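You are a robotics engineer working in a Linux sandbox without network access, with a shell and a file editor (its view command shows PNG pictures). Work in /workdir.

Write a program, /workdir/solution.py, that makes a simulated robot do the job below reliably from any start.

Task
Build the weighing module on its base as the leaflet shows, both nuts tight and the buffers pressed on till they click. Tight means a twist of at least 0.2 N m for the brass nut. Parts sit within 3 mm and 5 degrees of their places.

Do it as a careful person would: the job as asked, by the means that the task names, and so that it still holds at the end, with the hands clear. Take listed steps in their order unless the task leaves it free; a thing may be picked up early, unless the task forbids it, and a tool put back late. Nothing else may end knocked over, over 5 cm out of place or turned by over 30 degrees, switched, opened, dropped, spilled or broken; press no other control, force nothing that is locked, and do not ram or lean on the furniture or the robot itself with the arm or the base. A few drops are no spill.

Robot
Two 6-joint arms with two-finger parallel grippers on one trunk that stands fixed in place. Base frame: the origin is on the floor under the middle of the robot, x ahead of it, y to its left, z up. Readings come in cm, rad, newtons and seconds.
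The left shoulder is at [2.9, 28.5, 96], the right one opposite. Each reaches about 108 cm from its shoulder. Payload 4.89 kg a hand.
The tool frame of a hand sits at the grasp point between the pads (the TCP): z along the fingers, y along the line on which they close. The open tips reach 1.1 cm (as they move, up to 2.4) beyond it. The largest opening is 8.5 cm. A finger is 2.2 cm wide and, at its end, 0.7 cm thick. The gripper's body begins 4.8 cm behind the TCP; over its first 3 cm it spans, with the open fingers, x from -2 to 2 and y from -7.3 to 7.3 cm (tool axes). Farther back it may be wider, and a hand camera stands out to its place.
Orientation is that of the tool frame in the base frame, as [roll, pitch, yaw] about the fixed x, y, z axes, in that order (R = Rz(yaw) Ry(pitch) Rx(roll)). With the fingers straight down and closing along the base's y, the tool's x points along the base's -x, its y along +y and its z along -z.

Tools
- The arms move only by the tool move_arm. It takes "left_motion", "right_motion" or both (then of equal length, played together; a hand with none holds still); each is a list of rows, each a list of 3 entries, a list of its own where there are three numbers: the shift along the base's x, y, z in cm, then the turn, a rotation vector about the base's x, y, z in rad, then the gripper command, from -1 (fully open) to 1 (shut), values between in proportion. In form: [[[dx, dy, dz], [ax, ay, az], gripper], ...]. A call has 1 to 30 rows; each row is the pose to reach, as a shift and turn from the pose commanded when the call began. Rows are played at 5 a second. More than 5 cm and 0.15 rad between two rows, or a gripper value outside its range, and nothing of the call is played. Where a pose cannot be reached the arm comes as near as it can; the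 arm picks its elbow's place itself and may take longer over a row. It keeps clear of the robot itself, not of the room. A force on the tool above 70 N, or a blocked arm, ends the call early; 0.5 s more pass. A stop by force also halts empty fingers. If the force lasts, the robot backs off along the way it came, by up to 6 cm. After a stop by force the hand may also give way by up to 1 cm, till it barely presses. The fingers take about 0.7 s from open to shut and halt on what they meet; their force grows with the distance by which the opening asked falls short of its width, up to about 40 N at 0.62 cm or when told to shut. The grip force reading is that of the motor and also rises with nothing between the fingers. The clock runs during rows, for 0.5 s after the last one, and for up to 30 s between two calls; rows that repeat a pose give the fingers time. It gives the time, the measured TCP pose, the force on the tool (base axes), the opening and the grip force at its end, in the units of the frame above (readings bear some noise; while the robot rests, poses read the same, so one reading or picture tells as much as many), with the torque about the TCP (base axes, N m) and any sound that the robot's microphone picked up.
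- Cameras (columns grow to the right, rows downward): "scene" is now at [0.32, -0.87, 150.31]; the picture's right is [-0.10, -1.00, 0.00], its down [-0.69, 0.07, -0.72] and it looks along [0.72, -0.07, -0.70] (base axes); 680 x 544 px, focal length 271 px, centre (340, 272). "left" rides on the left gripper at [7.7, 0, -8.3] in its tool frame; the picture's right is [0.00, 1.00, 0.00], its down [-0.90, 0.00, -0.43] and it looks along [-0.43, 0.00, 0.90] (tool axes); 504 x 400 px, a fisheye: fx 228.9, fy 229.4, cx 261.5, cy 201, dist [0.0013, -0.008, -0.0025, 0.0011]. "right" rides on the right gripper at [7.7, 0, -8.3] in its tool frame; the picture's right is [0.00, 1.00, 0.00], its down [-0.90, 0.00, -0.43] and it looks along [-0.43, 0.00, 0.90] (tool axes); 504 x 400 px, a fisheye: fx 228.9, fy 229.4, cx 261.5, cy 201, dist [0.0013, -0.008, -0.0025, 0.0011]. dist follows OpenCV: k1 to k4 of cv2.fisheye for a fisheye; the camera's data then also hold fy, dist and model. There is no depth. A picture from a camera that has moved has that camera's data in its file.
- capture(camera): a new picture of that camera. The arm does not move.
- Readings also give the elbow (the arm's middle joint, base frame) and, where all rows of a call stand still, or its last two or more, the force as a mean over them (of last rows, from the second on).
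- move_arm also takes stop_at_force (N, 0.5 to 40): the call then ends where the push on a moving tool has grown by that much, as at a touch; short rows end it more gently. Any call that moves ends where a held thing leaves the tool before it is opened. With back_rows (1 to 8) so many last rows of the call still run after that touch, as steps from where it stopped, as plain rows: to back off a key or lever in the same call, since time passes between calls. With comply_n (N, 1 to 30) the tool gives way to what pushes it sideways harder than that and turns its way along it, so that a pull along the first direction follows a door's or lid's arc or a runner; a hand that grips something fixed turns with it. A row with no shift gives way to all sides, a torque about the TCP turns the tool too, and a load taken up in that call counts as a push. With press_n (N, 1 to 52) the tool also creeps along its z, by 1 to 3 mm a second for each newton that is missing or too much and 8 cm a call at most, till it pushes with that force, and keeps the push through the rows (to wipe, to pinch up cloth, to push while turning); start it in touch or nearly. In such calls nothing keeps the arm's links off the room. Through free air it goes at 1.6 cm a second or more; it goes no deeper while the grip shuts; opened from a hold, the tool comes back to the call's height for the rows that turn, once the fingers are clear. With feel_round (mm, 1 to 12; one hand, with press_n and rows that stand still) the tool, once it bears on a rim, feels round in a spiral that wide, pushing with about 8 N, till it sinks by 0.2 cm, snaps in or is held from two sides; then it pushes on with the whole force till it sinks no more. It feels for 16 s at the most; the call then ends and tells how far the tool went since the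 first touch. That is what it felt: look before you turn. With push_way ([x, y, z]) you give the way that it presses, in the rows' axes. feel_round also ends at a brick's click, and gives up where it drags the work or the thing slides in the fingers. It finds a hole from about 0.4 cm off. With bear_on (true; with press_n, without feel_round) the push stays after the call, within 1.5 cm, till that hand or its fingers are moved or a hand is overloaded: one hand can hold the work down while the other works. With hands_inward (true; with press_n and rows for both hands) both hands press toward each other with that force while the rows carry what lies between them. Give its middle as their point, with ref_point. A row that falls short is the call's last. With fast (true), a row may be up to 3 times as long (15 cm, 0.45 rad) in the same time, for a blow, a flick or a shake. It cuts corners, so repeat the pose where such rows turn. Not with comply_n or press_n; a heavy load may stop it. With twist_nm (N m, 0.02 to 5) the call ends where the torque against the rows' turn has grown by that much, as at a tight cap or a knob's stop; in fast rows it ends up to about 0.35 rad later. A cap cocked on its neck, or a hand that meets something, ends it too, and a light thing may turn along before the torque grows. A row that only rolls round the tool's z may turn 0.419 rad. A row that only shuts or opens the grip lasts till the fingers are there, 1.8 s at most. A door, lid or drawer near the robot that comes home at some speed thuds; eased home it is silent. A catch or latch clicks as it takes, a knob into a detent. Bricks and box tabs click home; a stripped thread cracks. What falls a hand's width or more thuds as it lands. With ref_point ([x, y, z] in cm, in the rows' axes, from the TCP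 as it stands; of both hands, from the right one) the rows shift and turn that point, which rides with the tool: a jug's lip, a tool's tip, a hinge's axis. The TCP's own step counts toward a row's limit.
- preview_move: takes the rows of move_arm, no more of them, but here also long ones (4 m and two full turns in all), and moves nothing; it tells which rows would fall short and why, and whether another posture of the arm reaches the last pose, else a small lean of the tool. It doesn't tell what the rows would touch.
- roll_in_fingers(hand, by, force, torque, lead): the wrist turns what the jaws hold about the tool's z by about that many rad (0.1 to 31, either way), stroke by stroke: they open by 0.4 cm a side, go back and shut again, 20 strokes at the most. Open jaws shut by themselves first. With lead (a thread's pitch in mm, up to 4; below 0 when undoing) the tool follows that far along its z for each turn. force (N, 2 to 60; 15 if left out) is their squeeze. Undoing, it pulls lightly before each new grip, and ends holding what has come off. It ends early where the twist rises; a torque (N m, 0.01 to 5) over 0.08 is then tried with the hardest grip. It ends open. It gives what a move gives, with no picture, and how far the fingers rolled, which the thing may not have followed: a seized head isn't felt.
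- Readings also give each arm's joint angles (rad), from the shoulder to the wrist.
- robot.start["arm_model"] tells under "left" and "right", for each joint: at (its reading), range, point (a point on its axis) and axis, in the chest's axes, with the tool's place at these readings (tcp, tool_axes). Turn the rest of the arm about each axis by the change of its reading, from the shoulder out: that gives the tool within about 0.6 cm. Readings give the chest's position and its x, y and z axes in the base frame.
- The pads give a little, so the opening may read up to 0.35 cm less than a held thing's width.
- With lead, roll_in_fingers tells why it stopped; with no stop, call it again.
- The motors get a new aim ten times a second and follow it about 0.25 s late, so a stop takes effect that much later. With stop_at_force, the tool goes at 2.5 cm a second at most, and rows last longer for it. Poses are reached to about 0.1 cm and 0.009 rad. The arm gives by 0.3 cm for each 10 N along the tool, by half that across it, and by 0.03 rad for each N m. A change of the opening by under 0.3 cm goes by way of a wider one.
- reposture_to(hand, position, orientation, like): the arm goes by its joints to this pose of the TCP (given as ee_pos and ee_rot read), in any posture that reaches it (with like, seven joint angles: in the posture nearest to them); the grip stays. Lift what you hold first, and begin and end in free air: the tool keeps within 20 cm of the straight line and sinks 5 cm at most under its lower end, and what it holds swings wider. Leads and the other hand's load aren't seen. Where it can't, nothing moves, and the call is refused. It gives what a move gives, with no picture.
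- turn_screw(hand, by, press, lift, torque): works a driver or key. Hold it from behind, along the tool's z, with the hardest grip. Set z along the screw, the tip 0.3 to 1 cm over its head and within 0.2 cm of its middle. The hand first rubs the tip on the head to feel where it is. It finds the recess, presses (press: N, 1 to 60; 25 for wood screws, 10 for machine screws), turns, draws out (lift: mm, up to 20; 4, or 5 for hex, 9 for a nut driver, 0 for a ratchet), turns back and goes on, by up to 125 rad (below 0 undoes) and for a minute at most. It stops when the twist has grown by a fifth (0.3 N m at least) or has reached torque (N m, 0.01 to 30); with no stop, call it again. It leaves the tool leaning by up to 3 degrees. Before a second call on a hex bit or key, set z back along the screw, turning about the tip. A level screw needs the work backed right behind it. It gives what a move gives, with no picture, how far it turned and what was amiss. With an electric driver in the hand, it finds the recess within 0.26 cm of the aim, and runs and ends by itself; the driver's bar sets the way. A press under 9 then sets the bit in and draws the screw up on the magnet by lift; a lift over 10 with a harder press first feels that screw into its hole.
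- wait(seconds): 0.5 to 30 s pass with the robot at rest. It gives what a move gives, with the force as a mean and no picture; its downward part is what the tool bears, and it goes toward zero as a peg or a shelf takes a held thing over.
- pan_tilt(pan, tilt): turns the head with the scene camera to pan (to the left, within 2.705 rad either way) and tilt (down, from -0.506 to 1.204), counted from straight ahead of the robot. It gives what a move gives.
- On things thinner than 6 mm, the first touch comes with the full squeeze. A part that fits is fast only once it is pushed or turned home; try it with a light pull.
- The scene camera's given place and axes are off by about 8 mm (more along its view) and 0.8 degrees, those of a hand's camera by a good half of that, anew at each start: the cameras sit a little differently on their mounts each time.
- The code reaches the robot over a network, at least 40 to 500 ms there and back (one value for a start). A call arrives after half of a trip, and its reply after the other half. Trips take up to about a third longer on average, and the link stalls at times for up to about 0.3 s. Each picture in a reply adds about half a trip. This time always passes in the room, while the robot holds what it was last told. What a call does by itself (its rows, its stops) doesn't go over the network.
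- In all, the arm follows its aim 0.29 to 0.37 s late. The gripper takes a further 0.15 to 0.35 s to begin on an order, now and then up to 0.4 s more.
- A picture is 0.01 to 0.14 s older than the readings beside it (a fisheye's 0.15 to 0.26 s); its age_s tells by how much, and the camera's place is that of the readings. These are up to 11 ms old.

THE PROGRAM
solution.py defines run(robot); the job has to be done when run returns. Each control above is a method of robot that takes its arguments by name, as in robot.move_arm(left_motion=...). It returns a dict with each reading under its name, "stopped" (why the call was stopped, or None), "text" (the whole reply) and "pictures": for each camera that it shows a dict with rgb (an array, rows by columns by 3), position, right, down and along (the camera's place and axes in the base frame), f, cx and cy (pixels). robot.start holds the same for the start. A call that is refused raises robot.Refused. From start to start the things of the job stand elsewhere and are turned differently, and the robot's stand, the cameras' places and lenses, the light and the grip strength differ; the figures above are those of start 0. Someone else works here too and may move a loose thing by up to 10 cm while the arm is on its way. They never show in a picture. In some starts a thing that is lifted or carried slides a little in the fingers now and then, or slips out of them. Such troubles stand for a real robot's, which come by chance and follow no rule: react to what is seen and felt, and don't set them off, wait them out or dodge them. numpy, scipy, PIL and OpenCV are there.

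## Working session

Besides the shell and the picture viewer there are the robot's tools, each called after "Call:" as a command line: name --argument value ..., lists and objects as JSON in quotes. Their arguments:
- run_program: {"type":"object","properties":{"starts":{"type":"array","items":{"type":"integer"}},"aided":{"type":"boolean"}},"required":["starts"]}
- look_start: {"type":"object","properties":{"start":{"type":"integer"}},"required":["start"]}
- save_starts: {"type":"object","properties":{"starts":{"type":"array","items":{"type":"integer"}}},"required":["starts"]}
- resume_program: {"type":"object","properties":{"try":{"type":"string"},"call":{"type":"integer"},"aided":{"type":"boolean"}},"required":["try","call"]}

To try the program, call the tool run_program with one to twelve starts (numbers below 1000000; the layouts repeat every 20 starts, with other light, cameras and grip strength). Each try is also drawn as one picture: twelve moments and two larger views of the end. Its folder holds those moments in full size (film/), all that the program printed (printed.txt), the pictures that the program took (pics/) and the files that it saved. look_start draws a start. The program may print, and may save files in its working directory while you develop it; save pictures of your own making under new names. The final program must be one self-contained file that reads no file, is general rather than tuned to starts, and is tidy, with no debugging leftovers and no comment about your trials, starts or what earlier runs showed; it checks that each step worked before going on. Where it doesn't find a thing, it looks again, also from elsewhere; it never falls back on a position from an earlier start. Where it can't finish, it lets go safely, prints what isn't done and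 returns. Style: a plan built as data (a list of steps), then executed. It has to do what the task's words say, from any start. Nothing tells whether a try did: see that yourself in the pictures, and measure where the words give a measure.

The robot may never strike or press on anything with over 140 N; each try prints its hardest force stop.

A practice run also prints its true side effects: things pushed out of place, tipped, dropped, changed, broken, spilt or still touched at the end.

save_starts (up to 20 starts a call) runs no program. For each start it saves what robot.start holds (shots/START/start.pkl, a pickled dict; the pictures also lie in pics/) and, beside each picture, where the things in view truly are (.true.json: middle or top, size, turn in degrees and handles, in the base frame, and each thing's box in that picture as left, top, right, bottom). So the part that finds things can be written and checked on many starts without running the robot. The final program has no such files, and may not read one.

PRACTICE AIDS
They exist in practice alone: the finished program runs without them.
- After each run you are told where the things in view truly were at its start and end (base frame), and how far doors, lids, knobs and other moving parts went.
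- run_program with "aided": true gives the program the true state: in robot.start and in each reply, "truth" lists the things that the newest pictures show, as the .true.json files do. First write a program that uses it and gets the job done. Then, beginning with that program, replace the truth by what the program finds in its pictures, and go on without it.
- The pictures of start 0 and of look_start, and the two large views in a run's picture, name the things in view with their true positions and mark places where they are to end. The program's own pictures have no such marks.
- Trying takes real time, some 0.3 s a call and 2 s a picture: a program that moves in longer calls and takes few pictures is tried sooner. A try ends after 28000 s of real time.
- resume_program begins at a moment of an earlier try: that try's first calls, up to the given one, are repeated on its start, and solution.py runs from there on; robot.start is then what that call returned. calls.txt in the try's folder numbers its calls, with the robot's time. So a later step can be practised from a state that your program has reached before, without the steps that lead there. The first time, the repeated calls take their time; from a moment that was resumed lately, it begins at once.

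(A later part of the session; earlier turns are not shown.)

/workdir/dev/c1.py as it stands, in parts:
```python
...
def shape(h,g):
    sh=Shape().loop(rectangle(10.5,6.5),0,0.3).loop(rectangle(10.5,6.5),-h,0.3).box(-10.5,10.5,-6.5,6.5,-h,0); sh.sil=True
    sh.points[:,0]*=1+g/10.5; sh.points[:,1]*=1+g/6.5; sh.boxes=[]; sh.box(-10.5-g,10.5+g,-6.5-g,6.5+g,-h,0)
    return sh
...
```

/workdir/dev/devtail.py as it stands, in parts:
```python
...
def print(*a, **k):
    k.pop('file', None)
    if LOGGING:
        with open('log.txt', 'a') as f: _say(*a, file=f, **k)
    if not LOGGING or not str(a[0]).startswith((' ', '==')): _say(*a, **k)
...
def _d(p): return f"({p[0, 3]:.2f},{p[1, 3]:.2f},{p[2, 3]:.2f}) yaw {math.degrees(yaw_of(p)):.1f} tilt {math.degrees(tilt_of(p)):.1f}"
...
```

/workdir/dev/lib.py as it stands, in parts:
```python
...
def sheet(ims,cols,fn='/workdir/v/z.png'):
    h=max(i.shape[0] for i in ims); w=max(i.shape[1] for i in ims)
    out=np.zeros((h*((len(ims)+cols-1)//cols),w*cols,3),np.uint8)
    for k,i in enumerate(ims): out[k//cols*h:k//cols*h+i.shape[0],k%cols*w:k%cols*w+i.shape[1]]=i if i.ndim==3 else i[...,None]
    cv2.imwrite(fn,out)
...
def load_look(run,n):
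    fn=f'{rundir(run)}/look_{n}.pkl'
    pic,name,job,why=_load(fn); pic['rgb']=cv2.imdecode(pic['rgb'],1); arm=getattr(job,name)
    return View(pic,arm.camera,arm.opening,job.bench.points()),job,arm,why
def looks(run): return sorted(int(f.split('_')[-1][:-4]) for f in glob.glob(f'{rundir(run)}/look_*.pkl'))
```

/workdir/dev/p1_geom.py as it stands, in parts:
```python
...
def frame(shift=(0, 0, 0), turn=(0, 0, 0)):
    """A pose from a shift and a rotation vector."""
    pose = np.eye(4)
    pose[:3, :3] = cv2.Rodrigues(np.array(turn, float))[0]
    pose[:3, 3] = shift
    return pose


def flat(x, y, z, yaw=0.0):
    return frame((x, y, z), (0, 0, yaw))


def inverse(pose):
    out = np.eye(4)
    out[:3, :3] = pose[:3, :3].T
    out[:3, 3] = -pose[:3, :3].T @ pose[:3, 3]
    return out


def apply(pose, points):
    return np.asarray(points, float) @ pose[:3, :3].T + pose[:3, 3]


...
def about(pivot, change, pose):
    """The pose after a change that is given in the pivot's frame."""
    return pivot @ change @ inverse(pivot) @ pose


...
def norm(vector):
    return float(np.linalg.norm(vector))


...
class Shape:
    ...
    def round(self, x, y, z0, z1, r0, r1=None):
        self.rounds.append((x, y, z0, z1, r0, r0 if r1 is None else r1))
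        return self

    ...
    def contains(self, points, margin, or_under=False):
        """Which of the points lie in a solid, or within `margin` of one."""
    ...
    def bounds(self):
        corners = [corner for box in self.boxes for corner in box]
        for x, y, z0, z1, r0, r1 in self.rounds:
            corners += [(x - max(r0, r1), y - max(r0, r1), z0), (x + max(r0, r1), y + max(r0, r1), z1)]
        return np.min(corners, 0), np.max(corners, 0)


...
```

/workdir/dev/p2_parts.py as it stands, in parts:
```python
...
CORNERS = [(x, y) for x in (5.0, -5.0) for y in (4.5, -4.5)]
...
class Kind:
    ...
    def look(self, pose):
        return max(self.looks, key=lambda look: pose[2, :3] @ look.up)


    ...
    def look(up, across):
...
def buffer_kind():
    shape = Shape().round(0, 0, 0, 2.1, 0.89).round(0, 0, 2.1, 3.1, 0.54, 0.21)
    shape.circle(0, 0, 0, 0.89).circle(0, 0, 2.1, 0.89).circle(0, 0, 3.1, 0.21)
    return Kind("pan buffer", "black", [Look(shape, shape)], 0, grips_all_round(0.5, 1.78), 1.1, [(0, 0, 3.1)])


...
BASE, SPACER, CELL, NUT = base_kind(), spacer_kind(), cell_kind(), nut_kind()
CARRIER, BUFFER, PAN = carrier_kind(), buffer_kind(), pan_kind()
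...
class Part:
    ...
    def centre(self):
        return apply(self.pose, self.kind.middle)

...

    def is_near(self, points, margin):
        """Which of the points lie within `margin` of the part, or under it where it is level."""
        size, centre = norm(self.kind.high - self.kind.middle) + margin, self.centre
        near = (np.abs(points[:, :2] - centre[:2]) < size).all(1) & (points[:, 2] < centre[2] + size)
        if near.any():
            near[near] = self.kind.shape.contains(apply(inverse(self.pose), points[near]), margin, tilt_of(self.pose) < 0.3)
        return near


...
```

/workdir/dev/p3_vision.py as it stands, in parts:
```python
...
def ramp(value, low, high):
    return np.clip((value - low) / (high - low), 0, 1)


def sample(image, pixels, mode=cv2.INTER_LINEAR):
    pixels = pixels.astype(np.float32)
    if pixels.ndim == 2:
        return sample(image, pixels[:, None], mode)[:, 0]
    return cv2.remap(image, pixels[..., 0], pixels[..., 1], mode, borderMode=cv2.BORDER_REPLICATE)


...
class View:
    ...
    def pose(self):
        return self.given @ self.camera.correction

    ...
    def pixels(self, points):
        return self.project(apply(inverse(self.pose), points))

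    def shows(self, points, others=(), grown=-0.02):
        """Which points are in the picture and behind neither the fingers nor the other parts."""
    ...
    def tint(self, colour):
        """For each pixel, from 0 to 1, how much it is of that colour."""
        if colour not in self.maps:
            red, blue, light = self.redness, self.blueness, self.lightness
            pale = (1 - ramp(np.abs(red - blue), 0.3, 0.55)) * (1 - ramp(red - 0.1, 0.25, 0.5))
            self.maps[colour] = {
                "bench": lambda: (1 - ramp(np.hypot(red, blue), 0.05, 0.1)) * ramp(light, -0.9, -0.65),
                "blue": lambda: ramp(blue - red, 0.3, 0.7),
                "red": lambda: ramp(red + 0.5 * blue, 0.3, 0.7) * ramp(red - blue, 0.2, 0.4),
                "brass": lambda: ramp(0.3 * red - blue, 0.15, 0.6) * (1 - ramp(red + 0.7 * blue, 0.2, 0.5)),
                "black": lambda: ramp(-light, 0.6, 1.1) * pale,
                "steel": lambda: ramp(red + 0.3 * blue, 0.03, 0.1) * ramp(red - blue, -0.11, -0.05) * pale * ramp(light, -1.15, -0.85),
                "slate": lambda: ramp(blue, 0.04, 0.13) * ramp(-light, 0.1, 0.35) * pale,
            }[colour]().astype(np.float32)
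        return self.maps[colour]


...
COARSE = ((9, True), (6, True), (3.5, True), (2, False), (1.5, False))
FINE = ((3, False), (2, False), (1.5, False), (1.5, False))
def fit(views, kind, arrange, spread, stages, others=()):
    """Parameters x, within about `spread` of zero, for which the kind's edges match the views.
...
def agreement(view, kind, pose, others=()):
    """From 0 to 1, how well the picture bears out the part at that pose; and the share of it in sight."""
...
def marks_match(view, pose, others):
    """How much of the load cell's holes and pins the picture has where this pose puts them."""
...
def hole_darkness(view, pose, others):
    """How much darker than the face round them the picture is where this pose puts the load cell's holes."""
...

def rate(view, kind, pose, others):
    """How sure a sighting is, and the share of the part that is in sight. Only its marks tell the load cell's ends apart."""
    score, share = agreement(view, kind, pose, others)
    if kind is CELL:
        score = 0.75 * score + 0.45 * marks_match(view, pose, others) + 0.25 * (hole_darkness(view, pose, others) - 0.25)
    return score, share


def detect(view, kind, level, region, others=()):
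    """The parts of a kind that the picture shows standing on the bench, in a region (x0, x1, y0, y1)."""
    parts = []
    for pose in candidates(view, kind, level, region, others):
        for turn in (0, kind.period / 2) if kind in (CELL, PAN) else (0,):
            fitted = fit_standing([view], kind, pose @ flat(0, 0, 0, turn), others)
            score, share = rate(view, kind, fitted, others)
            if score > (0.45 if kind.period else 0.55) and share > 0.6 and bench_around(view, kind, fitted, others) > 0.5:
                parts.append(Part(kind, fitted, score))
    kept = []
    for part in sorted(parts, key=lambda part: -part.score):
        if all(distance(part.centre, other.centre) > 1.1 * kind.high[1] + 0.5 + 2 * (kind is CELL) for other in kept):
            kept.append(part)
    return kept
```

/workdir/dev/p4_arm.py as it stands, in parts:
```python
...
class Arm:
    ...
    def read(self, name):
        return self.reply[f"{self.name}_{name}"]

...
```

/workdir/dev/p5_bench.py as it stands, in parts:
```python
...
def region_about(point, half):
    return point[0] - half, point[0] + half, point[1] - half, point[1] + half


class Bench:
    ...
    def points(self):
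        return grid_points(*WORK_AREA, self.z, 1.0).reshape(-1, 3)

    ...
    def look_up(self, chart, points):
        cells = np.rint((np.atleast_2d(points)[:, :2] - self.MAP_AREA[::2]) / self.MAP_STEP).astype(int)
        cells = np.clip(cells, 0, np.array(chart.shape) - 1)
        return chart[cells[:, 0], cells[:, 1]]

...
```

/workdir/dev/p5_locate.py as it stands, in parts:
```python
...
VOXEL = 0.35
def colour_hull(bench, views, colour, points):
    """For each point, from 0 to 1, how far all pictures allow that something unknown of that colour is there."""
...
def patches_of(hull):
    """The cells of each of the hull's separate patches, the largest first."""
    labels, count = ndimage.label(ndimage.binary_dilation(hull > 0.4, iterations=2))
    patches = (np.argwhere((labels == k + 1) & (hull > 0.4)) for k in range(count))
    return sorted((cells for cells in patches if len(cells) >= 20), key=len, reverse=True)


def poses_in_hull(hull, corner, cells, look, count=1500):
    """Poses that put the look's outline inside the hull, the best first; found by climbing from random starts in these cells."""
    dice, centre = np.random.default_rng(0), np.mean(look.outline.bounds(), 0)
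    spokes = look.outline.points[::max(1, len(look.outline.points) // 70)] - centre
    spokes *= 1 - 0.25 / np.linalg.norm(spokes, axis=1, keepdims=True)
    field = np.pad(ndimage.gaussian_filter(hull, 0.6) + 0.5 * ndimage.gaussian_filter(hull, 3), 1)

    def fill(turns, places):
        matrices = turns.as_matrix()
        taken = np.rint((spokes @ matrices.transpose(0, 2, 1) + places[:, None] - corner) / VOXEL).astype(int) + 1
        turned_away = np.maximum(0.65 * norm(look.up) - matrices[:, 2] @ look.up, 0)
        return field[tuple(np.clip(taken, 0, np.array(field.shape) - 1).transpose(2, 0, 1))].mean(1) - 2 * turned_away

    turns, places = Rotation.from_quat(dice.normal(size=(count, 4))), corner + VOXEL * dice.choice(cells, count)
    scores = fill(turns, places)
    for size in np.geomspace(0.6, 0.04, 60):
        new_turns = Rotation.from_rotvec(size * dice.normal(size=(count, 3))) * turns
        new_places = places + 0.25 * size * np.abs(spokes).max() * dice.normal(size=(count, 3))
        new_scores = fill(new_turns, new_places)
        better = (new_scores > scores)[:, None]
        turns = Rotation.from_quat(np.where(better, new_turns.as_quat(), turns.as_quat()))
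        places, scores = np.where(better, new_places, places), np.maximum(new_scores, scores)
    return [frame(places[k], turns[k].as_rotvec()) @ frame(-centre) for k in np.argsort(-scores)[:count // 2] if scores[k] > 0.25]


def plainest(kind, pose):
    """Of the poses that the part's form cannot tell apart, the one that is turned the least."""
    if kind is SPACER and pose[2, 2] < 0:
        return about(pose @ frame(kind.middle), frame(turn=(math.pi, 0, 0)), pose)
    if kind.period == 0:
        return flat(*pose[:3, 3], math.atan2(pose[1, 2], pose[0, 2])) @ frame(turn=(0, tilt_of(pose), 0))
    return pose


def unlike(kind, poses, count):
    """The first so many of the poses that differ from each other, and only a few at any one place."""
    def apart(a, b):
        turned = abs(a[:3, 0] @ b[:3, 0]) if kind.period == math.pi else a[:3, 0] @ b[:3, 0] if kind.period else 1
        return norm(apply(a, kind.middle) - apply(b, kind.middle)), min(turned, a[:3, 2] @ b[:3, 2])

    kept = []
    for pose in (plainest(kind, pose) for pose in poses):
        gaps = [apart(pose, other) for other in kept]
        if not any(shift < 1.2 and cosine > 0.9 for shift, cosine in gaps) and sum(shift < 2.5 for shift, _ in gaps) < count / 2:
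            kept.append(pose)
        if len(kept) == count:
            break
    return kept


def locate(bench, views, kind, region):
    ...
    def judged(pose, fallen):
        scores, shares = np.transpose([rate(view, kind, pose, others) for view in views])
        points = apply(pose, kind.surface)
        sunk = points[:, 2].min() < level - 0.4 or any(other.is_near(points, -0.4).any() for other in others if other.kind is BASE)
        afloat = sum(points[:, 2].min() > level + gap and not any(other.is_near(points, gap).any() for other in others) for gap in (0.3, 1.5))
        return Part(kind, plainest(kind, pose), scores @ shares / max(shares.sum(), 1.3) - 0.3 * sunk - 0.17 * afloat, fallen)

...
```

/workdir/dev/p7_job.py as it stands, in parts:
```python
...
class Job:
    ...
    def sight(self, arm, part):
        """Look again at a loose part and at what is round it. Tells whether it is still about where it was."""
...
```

View /workdir/v/z.png

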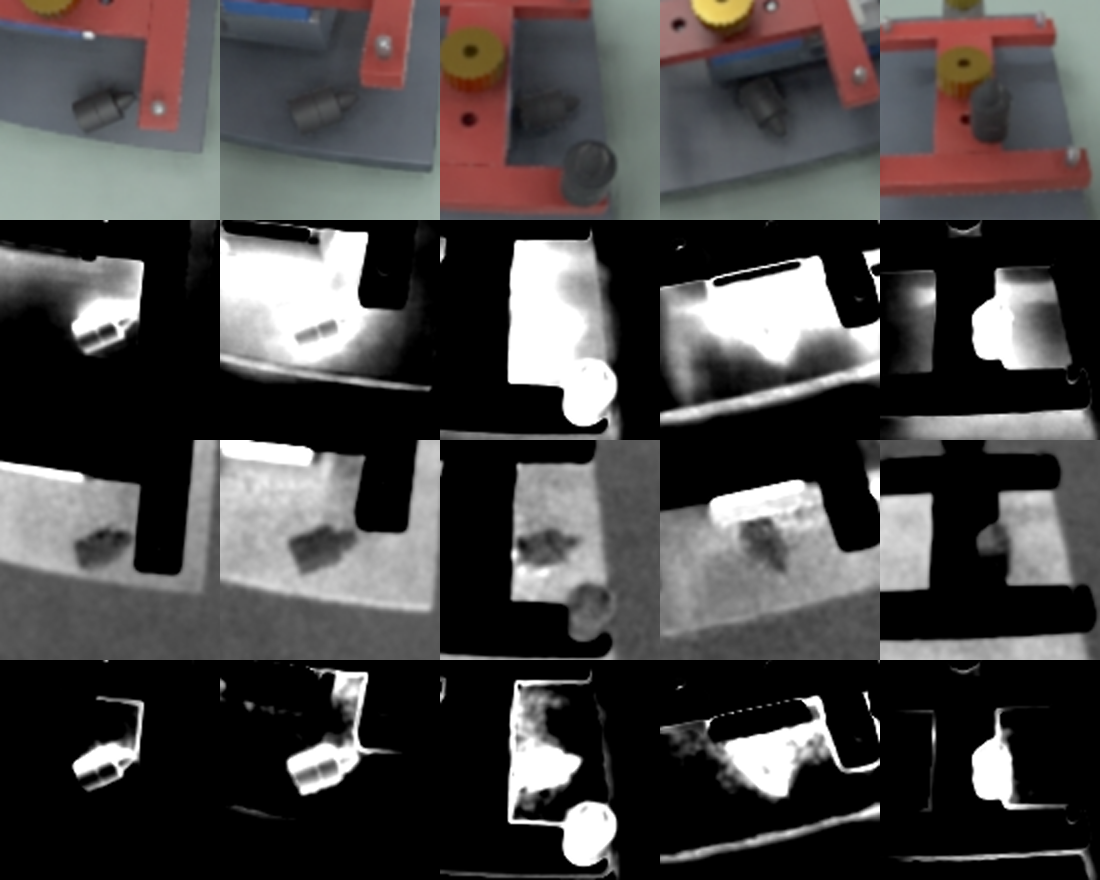

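```bash
cd /workdir/dev; python - <<'E'
s=open('p3_vision.py').read()
s=s.replace('''"black": lambda: ramp(-light, 0.6, 1.1) * pale,''','''"black": lambda: ramp(-light - 7 * np.maximum(cv2.GaussianBlur(blue - red, (0, 0), 0.8) - 0.025, 0), 0.6, 1.1) * pale,''')
open('p3_vision.py','w').write(s)
E
export OMP_NUM_THREADS=1; time python t26.py 20 -k buffer | sed 's/pan buffer //' | cut -c1-110
```

```text
ok   20_29 353 was True 5s [ 82.7 -32.8  75.4] tilt 89 s0.85 fallen | true [82.8, -32.9, 75.3] tilt 90.0
ok   20_29 379 was True 5s [ 72.9 -29.1  75.6] tilt 0 s0.92 stands | true [72.9, -29.2, 75.5] tilt 0.0
ok   20_29 434 was True 5s [ 72.2 -28.9  75. ] tilt 89 s0.85 fallen | true [72.3, -29.0, 74.9] tilt 90.0
ok   20_30 389 was True 6s [ 84.5 -24.2  75. ] tilt 90 s0.80 fallen | true [84.4, -24.1, 74.9] tilt 90.0
ok   20_31 408 was True 4s [ 68.7 -33.8  75. ] tilt 95 s0.76 fallen | true [68.6, -33.8, 74.9] tilt 90.0
ok   20_31 426 was True 5s [ 68.7 -33.8  74.9] tilt 86 s0.75 fallen | true [68.6, -33.8, 74.9] tilt 90.0
ok   20_34 308 was True 5s [ 84.7 -11.5  82.3] tilt 2 s0.72 fallen | true [84.7, -11.6, 82.1] tilt 0.0
ok   20_35 370 was False 5s [ 80.6 -16.4  76.3] tilt 90 s0.75 fallen | true [80.6, -16.5, 76.3] tilt 90.0
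ok   20_35 403 was False 6s [ 80.6 -16.4  76.4] tilt 90 s0.73 fallen | true [80.6, -16.5, 76.3] tilt 90.0
ok   20_35 424 was False 5s [ 80.6 -16.4  76.3] tilt 91 s0.74 fallen | true [80.6, -16.5, 76.3] tilt 90.0
ok   20_35 444 was False 6s [ 80.6 -16.4  76.4] tilt 91 s0.70 fallen | true [80.6, -16.5, 76.3] tilt 90.0
ok   20_35 464 was False 6s [ 80.6 -16.4  76.4] tilt 90 s0.77 fallen | true [80.6, -16.5, 76.3] tilt 90.0
ok   20_35 485 was False 6s [ 80.7 -16.4  76.4] tilt 90 s0.78 fallen | true [80.6, -16.5, 76.3] tilt 90.0
ok   20_35 510 was False 5s [ 80.6 -16.4  76.4] tilt 91 s0.73 fallen | true [80.6, -16.5, 76.3] tilt 90.0
ok   20_35 607 was False 4s [ 80.6 -16.4  76.3] tilt 90 s0.78 fallen | true [80.6, -16.5, 76.3] tilt 90.0
ok   20_35 628 was False 4s [ 80.6 -16.4  76.4] tilt 91 s0.77 fallen | true [80.6, -16.5, 76.3] tilt 90.0
ok   20_35 648 was False 6s [ 80.6 -16.4  76.4] tilt 90 s0.68 fallen | true [80.6, -16.5, 76.3] tilt 90.0
ok   20_35 668 was False 4s [ 80.6 -16.4  76.4] tilt 90 s0.74 fallen | true [80.6, -16.5, 76.3] tilt 90.0
ok   20_35 689 was False 4s [ 80.6 -16.4  76.4] tilt 90 s0.77 fallen | true [80.6, -16.5, 76.3] tilt 90.0
none 20_35 701 was False 3s [86.9 -7.3 76.9] tilt 35 s0.26 fallen
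ok   20_36 334 was False 4s [ 88.7 -13.2  76.4] tilt 91 s0.62 fallen | true [88.7, -13.2, 76.3] tilt 90.0
ok   20_36 368 was False 4s [ 88.8 -13.2  76.4] tilt 90 s0.64 fallen | true [88.7, -13.2, 76.3] tilt 90.0
ok   20_36 408 was False 3s [ 88.8 -13.2  76.4] tilt 96 s0.65 fallen | true [88.7, -13.2, 76.3] tilt 90.0
ok   20_36 429 was False 5s [ 88.8 -13.2  76.3] tilt 92 s0.64 fallen | true [88.7, -13.2, 76.3] tilt 90.0
ok   20_36 454 was False 3s [ 88.8 -13.2  76.4] tilt 85 s0.60 fallen | true [88.7, -13.2, 76.3] tilt 90.0
ok   20_36 509 was False 4s [ 88.8 -13.2  76.4] tilt 90 s0.64 fallen | true [88.7, -13.2, 76.3] tilt 90.0
ok   20_36 529 was False 4s [ 88.8 -13.2  76.3] tilt 91 s0.65 fallen | true [88.7, -13.2, 76.3] tilt 90.0
ok   20_36 549 was False 4s [ 88.8 -13.2  76.4] tilt 90 s0.59 fallen | true [88.7, -13.2, 76.3] tilt 90.0
ok   20_36 570 was False 5s [ 88.8 -13.2  76.3] tilt 92 s0.63 fallen | true [88.7, -13.2, 76.3] tilt 90.0
ok   20_36 594 was True 3s [ 88.8 -13.2  76.4] tilt 90 s0.64 fallen | true [88.7, -13.2, 76.3] tilt 90.0
ok   20_36 622 was False 4s [ 88.7 -13.2  76.4] tilt 92 s0.61 fallen | true [88.7, -13.2, 76.3] tilt 90.0
ok   20_36 656 was False 4s [ 88.7 -13.2  76.3] tilt 92 s0.65 fallen | true [88.7, -13.2, 76.3] tilt 90.0
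ok   20_36 676 was False 4s [ 88.7 -13.2  76.4] tilt 92 s0.61 fallen | true [88.7, -13.2, 76.3] tilt 90.0
ok   20_36 696 was False 3s [ 88.7 -13.2  76.4] tilt 94 s0.64 fallen | true [88.7, -13.2, 76.3] tilt 90.0
ok   20_36 717 was False 4s [ 88.8 -13.2  76.3] tilt 91 s0.66 fallen | true [88.7, -13.2, 76.3] tilt 90.0
ok   20_36 741 was False 3s [ 88.7 -13.2  76.3] tilt 87 s0.60 fallen | true [88.7, -13.2, 76.3] tilt 90.0
ok   20_36 795 was False 4s [ 88.7 -13.2  76.4] tilt 91 s0.61 fallen | true [88.7, -13.2, 76.3] tilt 90.0
MISS 20_37 313 was False 3s [ 87.7 -10.7  77.5] tilt 174 s0.38 fallen | true [86.4, -17.2, 82.1] tilt 0.0
MISS 20_37 367 was False 4s [ 87.7 -11.1  76.4] tilt 82 s0.35 fallen | true [86.4, -17.2, 82.1] tilt 0.0
MISS 20_37 387 was False 4s [87.5 -8.5 76.4] tilt 86 s0.29 fallen | true [86.4, -17.2, 82.1] tilt 0.0
MISS 20_37 407 was False 5s [ 87.4 -10.8  78.1] tilt 42 s0.30 fallen | true [86.4, -17.2, 82.1] tilt 0.0
MISS 20_37 418 was False 4s [ 86.5 -17.   81.2] tilt 174 s0.83 fallen | true [86.4, -17.2, 82.1] tilt 0.0
ok   20_37 442 was False 4s [ 86.5 -17.2  82.3] tilt 3 s0.75 fallen | true [86.4, -17.2, 82.1] tilt 0.0
MISS 20_37 538 was False 4s [ 87.3 -11.2  78.3] tilt 99 s0.33 fallen | true [86.4, -17.2, 82.1] tilt 0.0
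MISS 20_37 559 was False 5s [ 87.7 -10.7  76.2] tilt 105 s0.38 fallen | true [86.4, -17.2, 82.1] tilt 0.0
MISS 20_37 579 was False 4s [ 87.4 -11.6  77.6] tilt 91 s0.32 fallen | true [86.4, -17.2, 82.1] tilt 0.0
MISS 20_37 599 was False 4s [ 87.8 -10.7  78. ] tilt 48 s0.35 fallen | true [86.4, -17.2, 82.1] tilt 0.0
MISS 20_37 620 was False 5s [ 86.5 -17.2  81.3] tilt 179 s0.81 fallen | true [86.4, -17.2, 82.1] tilt 0.0
MISS 20_37 644 was False 4s [ 86.6 -17.3  81.3] tilt 176 s0.71 fallen | true [86.4, -17.2, 82.1] tilt 0.0
MISS 20_37 1244 was False 4s [87.7 -9.7 77.4] tilt 53 s0.33 fallen | true [86.4, -17.2, 82.1] tilt 0.0
real	1m50.555s
user	3m35.932s
sys	0m1.705s
```

```bash
cd /workdir/dev; cat > t28.py <<'E'
exec(open("lib.py").read())
run='20_37'; L=[load_look(run,n) for n in (313,315,317,319,321)]; b=L[-1][1].bench; V=[l[0] for l in L]
print([(p.kind.name,p.centre.round(1)) for p in b.loose])
pts=np.array([(86.45,-17.2,z) for z in (81,81.5,82,82.5)])
print(colour_hull(b,V,'black',pts))
for v in V:
    eye=v.pose[:3,3]; behind = eye + (pts - eye) * ((b.z - eye[2]) / np.minimum(pts[:, 2:] - eye[2], -1))
    print(sample(v.tint('black'),v.pixels(pts)), v.shows(pts,b.module+b.loose), b.look_up(b.plain,behind), sample(v.redness,v.pixels(pts)),sample(v.lightness,v.pixels(pts)))
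region=region_about((86.5,-17.2),18); corner = np.array([region[0], region[2], b.z + 0.1])
size = np.ceil(np.array([region[1] - region[0], region[3] - region[2], 10 + BUFFER.radius]) / VOXEL).astype(int)
hull = colour_hull(b, V, 'black', corner + VOXEL * np.indices(size).reshape(3, -1).T).reshape(size)
for c in patches_of(hull): print(len(c),corner+VOXEL*c.min(0),corner+VOXEL*c.max(0))
E
python t28.py
```

```text
[('pan buffer', array([ 76.4, -54.6,  75.6])), ('weighing pan', array([ 77.6, -30. ,  75. ])), ('pan buffer', array([ 91.3, -31.6,  75.6])), ('pan buffer', array([65.1, -5.8, 75.6]))]
[0. 1. 1. 1.]
[1. 1. 1. 1.] [ True  True  True  True] [1 1 1 1] [0.148 0.091 0.092 0.082] [-1.515 -1.393 -1.511 -1.498]
[0. 1. 1. 1.] [ True  True  True  True] [1 1 1 1] [0.403 0.276 0.175 0.098] [-1.849 -2.09  -1.764 -1.372]
[1. 1. 1. 1.] [ True  True  True  True] [1 1 1 1] [0.183 0.155 0.109 0.095] [-1.465 -1.369 -1.195 -1.345]
[1. 1. 1. 1.] [ True  True  True  True] [1 1 1 1] [0.093 0.101 0.085 0.068] [-1.136 -1.265 -1.378 -1.317]
[1. 1. 1. 1.] [ True  True  True  True] [1 1 1 1] [0.122 0.125 0.129 0.138] [-1.531 -1.284 -1.469 -1.576]
1120 [ 83.9  -18.4   75.51] [90.9  -3.7  83.56]
25 [ 91.95 -11.4   74.11] [91.95 -6.15 74.81]
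```

```bash
cd /workdir/dev; python - <<'E'
s=open('p5_locate.py').read()
old=s[s.index("    spokes *= 1 - 0.25"):s.index("def plainest")]
new='''    inner, outer = (spokes * (1 + beyond / np.linalg.norm(spokes, axis=1, keepdims=True)) for beyond in (-0.25, 0.8))
    field = np.pad(ndimage.gaussian_filter(hull, 0.6) + 0.5 * ndimage.gaussian_filter(hull, 3), 1)

    def fill(points, turns, places):
        matrices = turns.as_matrix()
        taken = np.rint((points @ matrices.transpose(0, 2, 1) + places[:, None] - corner) / VOXEL).astype(int) + 1
        turned_away = np.maximum(0.65 * norm(look.up) - matrices[:, 2] @ look.up, 0)
        return field[tuple(np.clip(taken, 0, np.array(field.shape) - 1).transpose(2, 0, 1))].mean(1) - 2 * turned_away

    turns, places = Rotation.from_quat(dice.normal(size=(count, 4))), corner + VOXEL * dice.choice(cells, count)
    scores = fill(inner, turns, places)
    for size in np.geomspace(0.6, 0.04, 60):
        new_turns = Rotation.from_rotvec(size * dice.normal(size=(count, 3))) * turns
        new_places = places + 0.25 * size * np.abs(inner).max() * dice.normal(size=(count, 3))
        new_scores = fill(inner, new_turns, new_places)
        better = (new_scores > scores)[:, None]
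        turns = Rotation.from_quat(np.where(better, new_turns.as_quat(), turns.as_quat()))
        places, scores = np.where(better, new_places, places), np.maximum(new_scores, scores)
    snug_first = np.argsort(np.maximum(fill(outer, turns, places), 0) - scores)
    return [frame(places[k], turns[k].as_rotvec()) @ frame(-centre) for k in snug_first[:count // 2] if scores[k] > 0.25]


'''
s=s.replace(old,new)
s=s.replace('''        sunk = points[:, 2].min() < level - 0.4 or any(other.is_near(points, -0.4).any() for other in others if other.kind is BASE)''',
'''        sunk = points[:, 2].min() < level - 0.4 or any(other.holds(points, 0.3).any() for other in bench.module)''')
open('p5_locate.py','w').write(s)
s=open('p2_parts.py').read()
s=s.replace('''    def is_near(self, points, margin):''','''    def holds(self, points, depth):
        """Which of the points lie that deep inside the part."""
        return self.kind.shape.contains(apply(inverse(self.pose), points), -depth, self.kind is BASE)

    def is_near(self, points, margin):''')
open('p2_parts.py','w').write(s)
E
export OMP_NUM_THREADS=1; time python t26.py 20 -k 'buffer20_(37|34|36)' | sed 's/pan buffer //' | cut -c1-110 | awk '/20_36/&&/^ok/{n++;next}{print}END{print n,"ok in 36"}'
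```

```text
ok   20_34 308 was True 5s [ 84.7 -11.5  82.3] tilt 2 s0.72 fallen | true [84.7, -11.6, 82.1] tilt 0.0
ok   20_37 313 was False 4s [ 86.5 -17.2  82.2] tilt 2 s0.79 fallen | true [86.4, -17.2, 82.1] tilt 0.0
ok   20_37 367 was False 4s [ 86.5 -17.2  82.2] tilt 2 s0.79 fallen | true [86.4, -17.2, 82.1] tilt 0.0
ok   20_37 387 was False 4s [ 86.5 -17.2  82.2] tilt 2 s0.78 fallen | true [86.4, -17.2, 82.1] tilt 0.0
ok   20_37 407 was False 5s [ 86.5 -17.2  82.2] tilt 2 s0.79 fallen | true [86.4, -17.2, 82.1] tilt 0.0
ok   20_37 418 was False 4s [ 86.4 -17.1  82.2] tilt 4 s0.78 fallen | true [86.4, -17.2, 82.1] tilt 0.0
ok   20_37 442 was False 4s [ 86.5 -17.2  82.3] tilt 3 s0.75 fallen | true [86.4, -17.2, 82.1] tilt 0.0
ok   20_37 538 was False 4s [ 86.5 -17.2  82.2] tilt 1 s0.78 fallen | true [86.4, -17.2, 82.1] tilt 0.0
ok   20_37 559 was False 5s [ 86.5 -17.2  82.2] tilt 2 s0.80 fallen | true [86.4, -17.2, 82.1] tilt 0.0
ok   20_37 579 was False 4s [ 86.5 -17.2  82.2] tilt 3 s0.76 fallen | true [86.4, -17.2, 82.1] tilt 0.0
ok   20_37 599 was False 5s [ 86.5 -17.2  82.2] tilt 2 s0.78 fallen | true [86.4, -17.2, 82.1] tilt 0.0
ok   20_37 620 was False 5s [ 86.5 -17.2  82.2] tilt 1 s0.81 fallen | true [86.4, -17.2, 82.1] tilt 0.0
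ok   20_37 644 was False 4s [ 86.5 -17.2  82.3] tilt 3 s0.71 fallen | true [86.4, -17.2, 82.1] tilt 0.0
ok   20_37 1244 was False 4s [ 86.5 -17.2  82.2] tilt 1 s0.76 fallen | true [86.4, -17.2, 82.1] tilt 0.0
17 ok in 36
real	1m5.197s
user	2m6.649s
sys	0m1.046s
```

```bash
cd /workdir/dev; export OMP_NUM_THREADS=1; time timeout 570 python t26.py 20 -k 'nut|spacer|carrier|cell|weighing' > /tmp/r26.txt; wc -l /tmp/r26.txt; grep '^ok' /tmp/r26.txt | awk '{k=$4" "$5; n[k]++; for(i=1;i<=NF;i++) if($i~/^s0\.|^s1\./){v=substr($i,2)+0; if(!(k in m)||v<m[k])m[k]=v}} END{for(k in n)print k,n[k],"min",m[k]}'; grep -v '^ok' /tmp/r26.txt | grep -v '^none' | cut -c1-130
```

```text
51 /tmp/r26.txt
brass nut 28 min 0.82
load cell 1 min 1.07
weighing pan 3 min 0.8
spacer block 6 min 0.83
pan carrier 3 min 0.8
FALSE 20_28 276 brass nut was True 9s [ 78.1 -69.9  75.2] tilt 80 s0.61 fallen
MISS 20_30 521 weighing pan was False 21s [ 84.8 -16.6  82.6] tilt 151 s0.45 fallen | true [83.9, -16.9, 84.5] tilt 6.0
MISS 20_30 642 weighing pan was False 17s [ 81.7 -19.9  81.9] tilt 23 s0.31 fallen | true [83.9, -16.9, 84.5] tilt 6.0
MISS 20_30 663 weighing pan was False 22s [ 82.7 -18.5  83.5] tilt 10 s0.36 fallen | true [83.9, -16.9, 84.5] tilt 6.0
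MISS 20_30 1184 weighing pan was False 13s [ 84.7 -17.6  83.8] tilt 12 s0.39 fallen | true [83.9, -16.9, 84.5] tilt 6.0
MISS 20_31 245 pan carrier was True 18s [ 85.1 -11.3  80.4] tilt 178 s0.83 fallen | true [85.0, -11.3, 81.2] tilt 1.0
real	2m56.435s
user	5m39.941s
sys	0m2.991s
```

```bash
cd /workdir/dev; cat > t29.py <<'E'
exec(open("lib.py").read())
def crop(view,im,p,h=100,z=1.1):
    u=view.pixels(np.array([p]))[0].round().astype(int)
    im=cv2.copyMakeBorder(im,h,h,h,h,cv2.BORDER_CONSTANT)[u[1]:u[1]+2*h,u[0]:u[0]+2*h]
    return cv2.resize(im,None,fx=z,fy=z,interpolation=cv2.INTER_CUBIC)[::-1,::-1]
R=[[],[]]; p=(83.9,-16.9,84.5)
for n in (521,523,525,527,529):
    v=load_look('20_30',n)[0]
    R[0].append(crop(v,np.clip((v.image*[130,150,140]/255)**0.7*255,0,255).astype(np.uint8)[:,:,::-1],p))
    R[1].append(crop(v,np.uint8(255*v.tint('steel')),p))
sheet(sum(R,[]),5)
E
python t29.py
```

```text
(no output)
```

View /workdir/v/z.png

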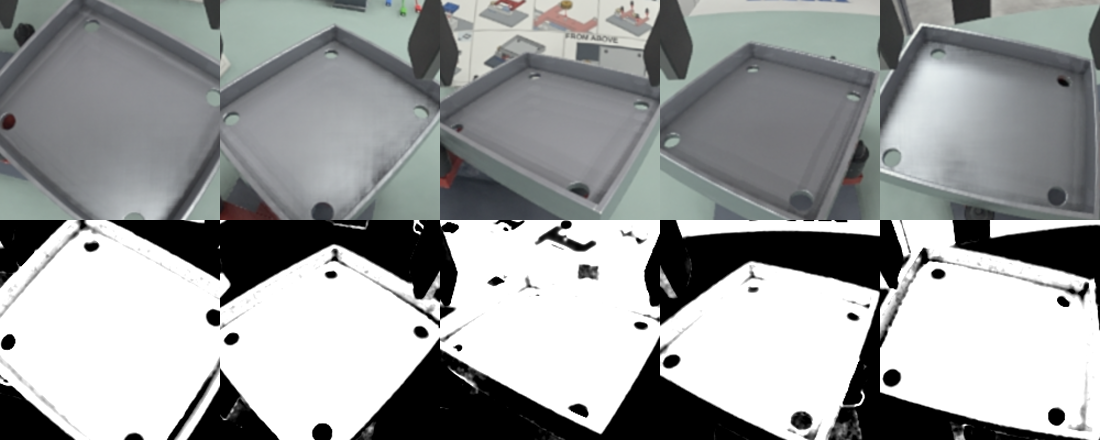

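```bash
cd /workdir/dev; cat > t30.py <<'E'
exec(open("lib.py").read())
run='20_30'; L=[load_look(run,n) for n in (521,523,525,527,529)]; b=L[-1][1].bench; V=[l[0] for l in L]; kind=PAN; others=b.module+b.loose
pose=flat(83.9,-16.9,83.5,math.radians(61)); pivot=frame(apply(pose,kind.middle))
T=fit(V, kind, lambda x: about(pivot, frame(x[:3], x[3:]), pose), (1, 1, 1, 0.4, 0.4, 0.4), COARSE + FINE[2:], others)
print(_d(T),[np.round(rate(v,kind,T,others),2) for v in V],[ (o.kind.name,int(o.holds(apply(T,kind.surface),0.3).sum())) for o in b.module if o.holds(apply(T,kind.surface),0.3).any()])
region=region_about((83.9,-16.9),18); corner = np.array([region[0], region[2], b.z + 0.1])
size = np.ceil(np.array([region[1] - region[0], region[3] - region[2], 10 + kind.radius]) / VOXEL).astype(int)
hull = colour_hull(b, V, 'steel', corner + VOXEL * np.indices(size).reshape(3, -1).T).reshape(size)
P=patches_of(hull)
for c in P[:5]: print(len(c),corner+VOXEL*c.min(0),corner+VOXEL*c.max(0))
for p in unlike(kind,poses_in_hull(hull,corner,P[0],kind.looks[0]),20): print(_d(p))
sheet([np.uint8(255*cv2.resize(hull[:,:,k],None,fx=1.6,fy=1.6)) for k in range(12,54,3)],7)
E
python t30.py
```

```text
(83.94,-16.98,83.46) yaw 61.5 tilt 5.8 [array([0.71, 1.  ]), array([0.78, 0.94]), array([0.82, 0.95]), array([0.74, 0.97]), array([0.69, 0.87])] []
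33077 [ 70.8  -25.45  74.11] [92.85 -4.45 93.01]
48 [ 96.35 -29.3   77.26] [101.6  -22.65  82.51]
(81.85,-15.60,81.38) yaw -26.6 tilt 18.7
(84.63,-17.14,81.18) yaw 153.5 tilt 33.4
(83.99,-16.15,80.97) yaw -31.6 tilt 17.7
(82.57,-15.73,83.85) yaw 152.2 tilt 46.0
(83.16,-16.29,82.32) yaw 151.9 tilt 16.4
(86.96,-18.21,84.14) yaw -33.6 tilt 37.7
(81.72,-16.79,80.36) yaw -123.5 tilt 35.6
(87.14,-17.55,85.44) yaw -20.5 tilt 43.9
(82.97,-16.62,79.68) yaw -16.9 tilt 46.7
(82.10,-15.62,82.23) yaw 144.2 tilt 48.8
(83.37,-14.41,79.97) yaw -118.5 tilt 45.7
(82.46,-16.65,85.27) yaw 56.2 tilt 48.5
(85.72,-18.29,85.33) yaw -119.4 tilt 41.2
(85.38,-18.46,82.50) yaw -121.3 tilt 17.6
(86.71,-17.69,82.83) yaw 158.3 tilt 9.1
(81.41,-16.06,82.48) yaw -20.5 tilt 10.0
(82.34,-15.60,82.19) yaw -5.4 tilt 49.1
(85.59,-19.17,86.02) yaw -33.1 tilt 48.3
(85.74,-18.55,84.62) yaw -45.4 tilt 43.5
(83.70,-18.14,81.32) yaw -118.0 tilt 46.0
```

View /workdir/v/z.png

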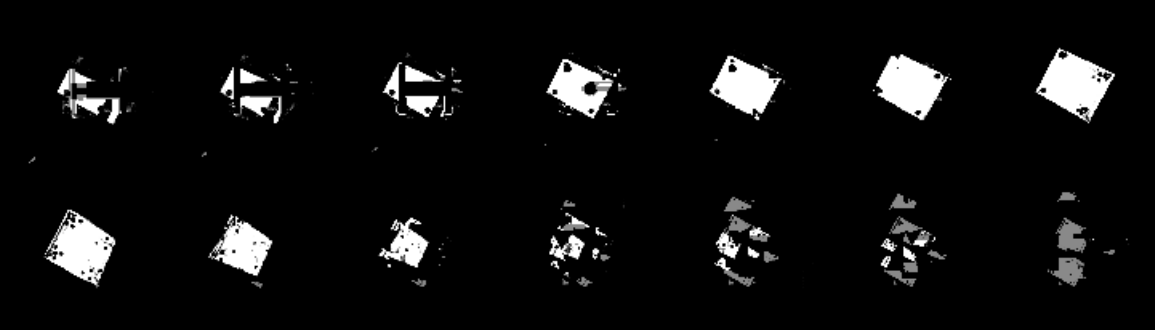

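```bash
cd /workdir/dev; cat > t31.py <<'E'
exec(open("lib.py").read())
run='20_30'
def pih(hull, corner, cells, look, count=1500, w=(0,0),b_in=-.25,b_out=.8,broad=.5,T=None,up=False):
    dice, centre = np.random.default_rng(0), np.mean(look.outline.bounds(), 0)
    spokes = look.outline.points[::max(1, len(look.outline.points) // 70)] - centre
    inner, outer = (spokes * (1 + beyond / np.linalg.norm(spokes, axis=1, keepdims=True)) for beyond in (b_in, b_out))
    field = np.pad(ndimage.gaussian_filter(hull, 0.6) + broad * ndimage.gaussian_filter(hull, 3), 1)
    def fill(points, turns, places):
        matrices = turns.as_matrix()
        taken = np.rint((points @ matrices.transpose(0, 2, 1) + places[:, None] - corner) / VOXEL).astype(int) + 1
        turned_away = np.maximum(0.65 * norm(look.up) - matrices[:, 2] @ look.up, 0)
        return field[tuple(np.clip(taken, 0, np.array(field.shape) - 1).transpose(2, 0, 1))].mean(1) - 2 * turned_away
    if T is not None:
        R=Rotation.from_matrix(T[None,:3,:3]); P=apply(T,centre)[None]; print('true',fill(inner,R,P),fill(outer,R,P))
    turns, places = Rotation.from_quat(dice.normal(size=(count, 4))), corner + VOXEL * dice.choice(cells, count)
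    if up: turns=Rotation.from_rotvec(dice.uniform(-math.pi,math.pi,(count,1))*(0,0,1))
    obj=lambda t,p: fill(inner,t,p)-w[0]*np.maximum(fill(outer,t,p),0)
    scores = obj(turns, places)
    for size in np.geomspace(0.6, 0.04, 60):
        new_turns = Rotation.from_rotvec(size * dice.normal(size=(count, 3))) * turns
        new_places = places + 0.25 * size * np.abs(inner).max() * dice.normal(size=(count, 3))
        new_scores = obj(new_turns, new_places)
        better = (new_scores > scores)[:, None]
        turns = Rotation.from_quat(np.where(better, new_turns.as_quat(), turns.as_quat()))
        places, scores = np.where(better, new_places, places), np.maximum(new_scores, scores)
    i,o=fill(inner,turns,places),np.maximum(fill(outer,turns,places),0)
    order=np.argsort(w[1]*o-i)
    if T is not None: print('best',i[order[:3]],o[order[:3]])
    return [frame(places[k], turns[k].as_rotvec()) @ frame(-centre) for k in order[:count // 2] if i[k] > 0.25]
T=flat(83.94,-16.98,83.46,math.radians(61.5))
for ns in ((521,523,525,527,529),(642,644,646,648,650),(663,665,667,669,671)):
    L=[load_look(run,n) for n in ns]; b=L[-1][1].bench; V=[l[0] for l in L]; kind=PAN; others=b.module+b.loose
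    pivot=frame(apply(T,kind.middle)); T0=T
    T=fit(V, kind, lambda x: about(pivot, frame(x[:3], x[3:]), T0), (1, 1, 1, 0.4, 0.4, 0.4), COARSE + FINE[2:], others)
    region=region_about((83.9,-16.9),18); corner = np.array([region[0], region[2], b.z + 0.1])
    size = np.ceil(np.array([region[1] - region[0], region[3] - region[2], 10 + kind.radius]) / VOXEL).astype(int)
    hull = colour_hull(b, V, 'steel', corner + VOXEL * np.indices(size).reshape(3, -1).T).reshape(size)
    P=patches_of(hull)
    for kw in (dict(w=(0,1),T=T),dict(w=(.5,.5)),dict(w=(.7,.7)),dict(w=(.5,.5),b_in=-.5),dict(w=(0,.5),up=True),dict(w=(.5,.5),up=True,b_in=-.5)):
        U=unlike(kind,pih(hull,corner,P[0],kind.looks[0],**kw),20)
        err=[min(np.linalg.norm(apply(p@f,kind.surface)-apply(T,kind.surface),axis=1).max() for f in (np.eye(4),flat(0,0,0,math.pi))) for p in U]
        print(ns[0],{k:v for k,v in kw.items() if k!='T'},'best err %.1f at rank %d'%(min(err),np.argmin(err)))
E
python t31.py
```

```text
true [0.882] [0.059]
best [0.747 0.777 0.731] [0.168 0.226 0.186]
521 {'w': (0, 1)} best err 3.8 at rank 13
521 {'w': (0.5, 0.5)} best err 1.4 at rank 0
521 {'w': (0.7, 0.7)} best err 0.8 at rank 0
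521 {'w': (0.5, 0.5), 'b_in': -0.5} best err 0.9 at rank 0
521 {'w': (0, 0.5), 'up': True} best err 5.9 at rank 14
521 {'w': (0.5, 0.5), 'up': True, 'b_in': -0.5} best err 1.6 at rank 0
true [0.864] [0.082]
best [1.249 1.133 1.166] [0.78  0.67  0.726]
642 {'w': (0, 1)} best err 6.1 at rank 1
642 {'w': (0.5, 0.5)} best err 2.7 at rank 0
642 {'w': (0.7, 0.7)} best err 2.7 at rank 0
642 {'w': (0.5, 0.5), 'b_in': -0.5} best err 2.2 at rank 1
642 {'w': (0, 0.5), 'up': True} best err 4.3 at rank 4
642 {'w': (0.5, 0.5), 'up': True, 'b_in': -0.5} best err 3.0 at rank 1
true [0.841] [0.059]
best [0.966 0.943 0.732] [0.322 0.334 0.136]
663 {'w': (0, 1)} best err 2.0 at rank 12
663 {'w': (0.5, 0.5)} best err 7.8 at rank 12
663 {'w': (0.7, 0.7)} best err 2.5 at rank 11
663 {'w': (0.5, 0.5), 'b_in': -0.5} best err 0.7 at rank 0
663 {'w': (0, 0.5), 'up': True} best err 2.2 at rank 1
663 {'w': (0.5, 0.5), 'up': True, 'b_in': -0.5} best err 2.0 at rank 0
```

```bash
cd /workdir/dev; python - <<'E'
s=open('p5_locate.py').read()
old=s[s.index("def poses_in_hull"):s.index("def plainest")]
new='''def poses_in_hull(hull, corner, cells, look, count=1500):
    """Poses that put the look's outline snugly inside the hull, the best first; found by climbing from random starts in these cells."""
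    dice, centre = np.random.default_rng(0), np.mean(look.outline.bounds(), 0)
    spokes = look.outline.points[::max(1, len(look.outline.points) // 60)] - centre
    lengths = np.linalg.norm(spokes, axis=1, keepdims=True)
    inner, outer = 0.97 * spokes - 0.25 * spokes / lengths, spokes + 0.8 * spokes / lengths
    field = np.pad(ndimage.gaussian_filter(hull, 0.6) + 0.5 * ndimage.gaussian_filter(hull, 3), 1)

    def fill(points, matrices, places):
        taken = np.rint((points @ matrices.transpose(0, 2, 1) + places[:, None] - corner) / VOXEL).astype(int) + 1
        return field[tuple(np.clip(taken, 0, np.array(field.shape) - 1).transpose(2, 0, 1))].mean(1)

    def snugness(turns, places):
        matrices = turns.as_matrix()
        turned_away = np.maximum(0.65 * norm(look.up) - matrices[:, 2] @ look.up, 0)
        return fill(inner, matrices, places) - 0.6 * fill(outer, matrices, places) - 2 * turned_away

    turns, places = Rotation.from_quat(dice.normal(size=(count, 4))), corner + VOXEL * dice.choice(cells, count)
    scores = snugness(turns, places)
    for size in np.geomspace(0.6, 0.04, 60):
        new_turns = Rotation.from_rotvec(size * dice.normal(size=(count, 3))) * turns
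        new_places = places + 0.25 * size * np.abs(inner).max() * dice.normal(size=(count, 3))
        new_scores = snugness(new_turns, new_places)
        better = (new_scores > scores)[:, None]
        turns = Rotation.from_quat(np.where(better, new_turns.as_quat(), turns.as_quat()))
        places, scores = np.where(better, new_places, places), np.maximum(new_scores, scores)
    return [frame(places[k], turns[k].as_rotvec()) @ frame(-centre) for k in np.argsort(-scores)[:count // 2] if scores[k] > 0.15]


'''
s=s.replace(old,new)
open('p5_locate.py','w').write(s)
s=open('p3_vision.py').read()
old=s[s.index("def rate("):s.index("def detect(")]
new='''def pins_match(view, pose, others):
    """From -0.5 to 0.5: whether the carrier's face that is in sight has pins, or has none, as this pose says."""
    side = np.sign(apply(inverse(pose), view.pose[:3, 3])[2])
    spots = apply(pose, [(x, y, 0.5 + 0.75 * side) for x, y in CORNERS])
    spots = spots[view.shows(spots, others)]
    return side * (0.5 - sample(view.tint("red"), view.pixels(spots)).mean()) if len(spots) else 0.0


def rate(view, kind, pose, others):
    """How sure a sighting is, and the share of the part that is in sight.

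    Only its marks tell the load cell's ends apart, and only its pins the carrier's faces.
    """
    score, share = agreement(view, kind, pose, others)
    if kind is CELL:
        score = 0.75 * score + 0.45 * marks_match(view, pose, others) + 0.25 * (hole_darkness(view, pose, others) - 0.25)
    if kind is CARRIER:
        score *= 0.9 + 0.3 * pins_match(view, pose, others)
    return score, share


'''
s=s.replace(old,new)
open('p3_vision.py','w').write(s)
E
cat > sum26.sh <<'E'
f=$1; wc -l $f; grep '^ok' $f | awk '{k=$4" "$5; n[k]++; for(i=1;i<=NF;i++) if($i~/^s0\.|^s1\./){v=substr($i,2)+0; if(!(k in m)||v<m[k])m[k]=v}} END{for(k in n)print k,n[k],"min",m[k]}'; grep -v '^ok' $f | grep -v '^none' | cut -c1-130
E
export OMP_NUM_THREADS=1; (time python t26.py 20 18 > /tmp/r26.txt) 2>&1 | grep real; bash sum26.sh /tmp/r26.txt
```

```text
real	7m33.695s
113 /tmp/r26.txt
pan buffer 42 min 0.58
brass nut 28 min 0.84
load cell 9 min 0.88
weighing pan 7 min 0.75
spacer block 9 min 0.83
pan carrier 4 min 0.75
MISS 18_6 66 spacer block was True 6s [71.7 15.2 74.5] tilt 0 s0.92 stands | true [79.7, 2.7, 74.5] tilt 180.0
FALSE 20_28 276 brass nut was True 10s [ 78.1 -69.9  75.2] tilt 80 s0.61 fallen
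MISS 20_37 313 pan buffer was False 4s [ 87.8 -10.7  77.9] tilt 53 s0.38 fallen | true [86.4, -17.2, 82.1] tilt 0.0
MISS 20_37 367 pan buffer was False 5s [ 87.7 -11.1  76.4] tilt 83 s0.35 fallen | true [86.4, -17.2, 82.1] tilt 0.0
MISS 20_37 387 pan buffer was False 5s [ 87.5 -11.2  76.6] tilt 62 s0.26 fallen | true [86.4, -17.2, 82.1] tilt 0.0
MISS 20_37 538 pan buffer was False 5s [87.3 -8.2 76.1] tilt 91 s0.26 fallen | true [86.4, -17.2, 82.1] tilt 0.0
MISS 20_37 559 pan buffer was False 6s [ 87.6 -10.8  76. ] tilt 90 s0.29 fallen | true [86.4, -17.2, 82.1] tilt 0.0
MISS 20_37 599 pan buffer was False 6s [ 87.6 -10.7  76.9] tilt 28 s0.31 fallen | true [86.4, -17.2, 82.1] tilt 0.0
MISS 20_37 1244 pan buffer was False 5s [ 87.7 -10.5  76.4] tilt 133 s0.31 fallen | true [86.4, -17.2, 82.1] tilt 0.0
```

```bash
cd /workdir/dev; python - <<'E'
s=open('p5_locate.py').read()
s=s.replace('''    return [frame(places[k], turns[k].as_rotvec()) @ frame(-centre) for k in np.argsort(-scores)[:count // 2] if scores[k] > 0.15]
''','''    order = np.argsort(0.4 * fill(outer, turns.as_matrix(), places) - scores)
    return [frame(places[k], turns[k].as_rotvec()) @ frame(-centre) for k in order[:count // 2] if scores[k] > 0.15]
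''')
s=s.replace("sum(shift < 2.5 for shift, _ in gaps) < count / 2","sum(shift < 2.5 for shift, _ in gaps) < max(count / 3, 3)")
open('p5_locate.py','w').write(s)
E
export OMP_NUM_THREADS=1; (time python t26.py 20 18 > /tmp/r26.txt) 2>&1 | grep real; bash sum26.sh /tmp/r26.txt
```

```text
real	6m41.031s
113 /tmp/r26.txt
pan buffer 49 min 0.58
brass nut 28 min 0.83
load cell 9 min 0.88
weighing pan 7 min 0.75
spacer block 9 min 0.83
pan carrier 4 min 0.75
MISS 18_6 66 spacer block was True 4s [71.7 15.2 74.5] tilt 0 s0.92 stands | true [79.7, 2.7, 74.5] tilt 180.0
FALSE 20_28 276 brass nut was True 8s [ 78.1 -69.9  75.2] tilt 75 s0.61 fallen
```

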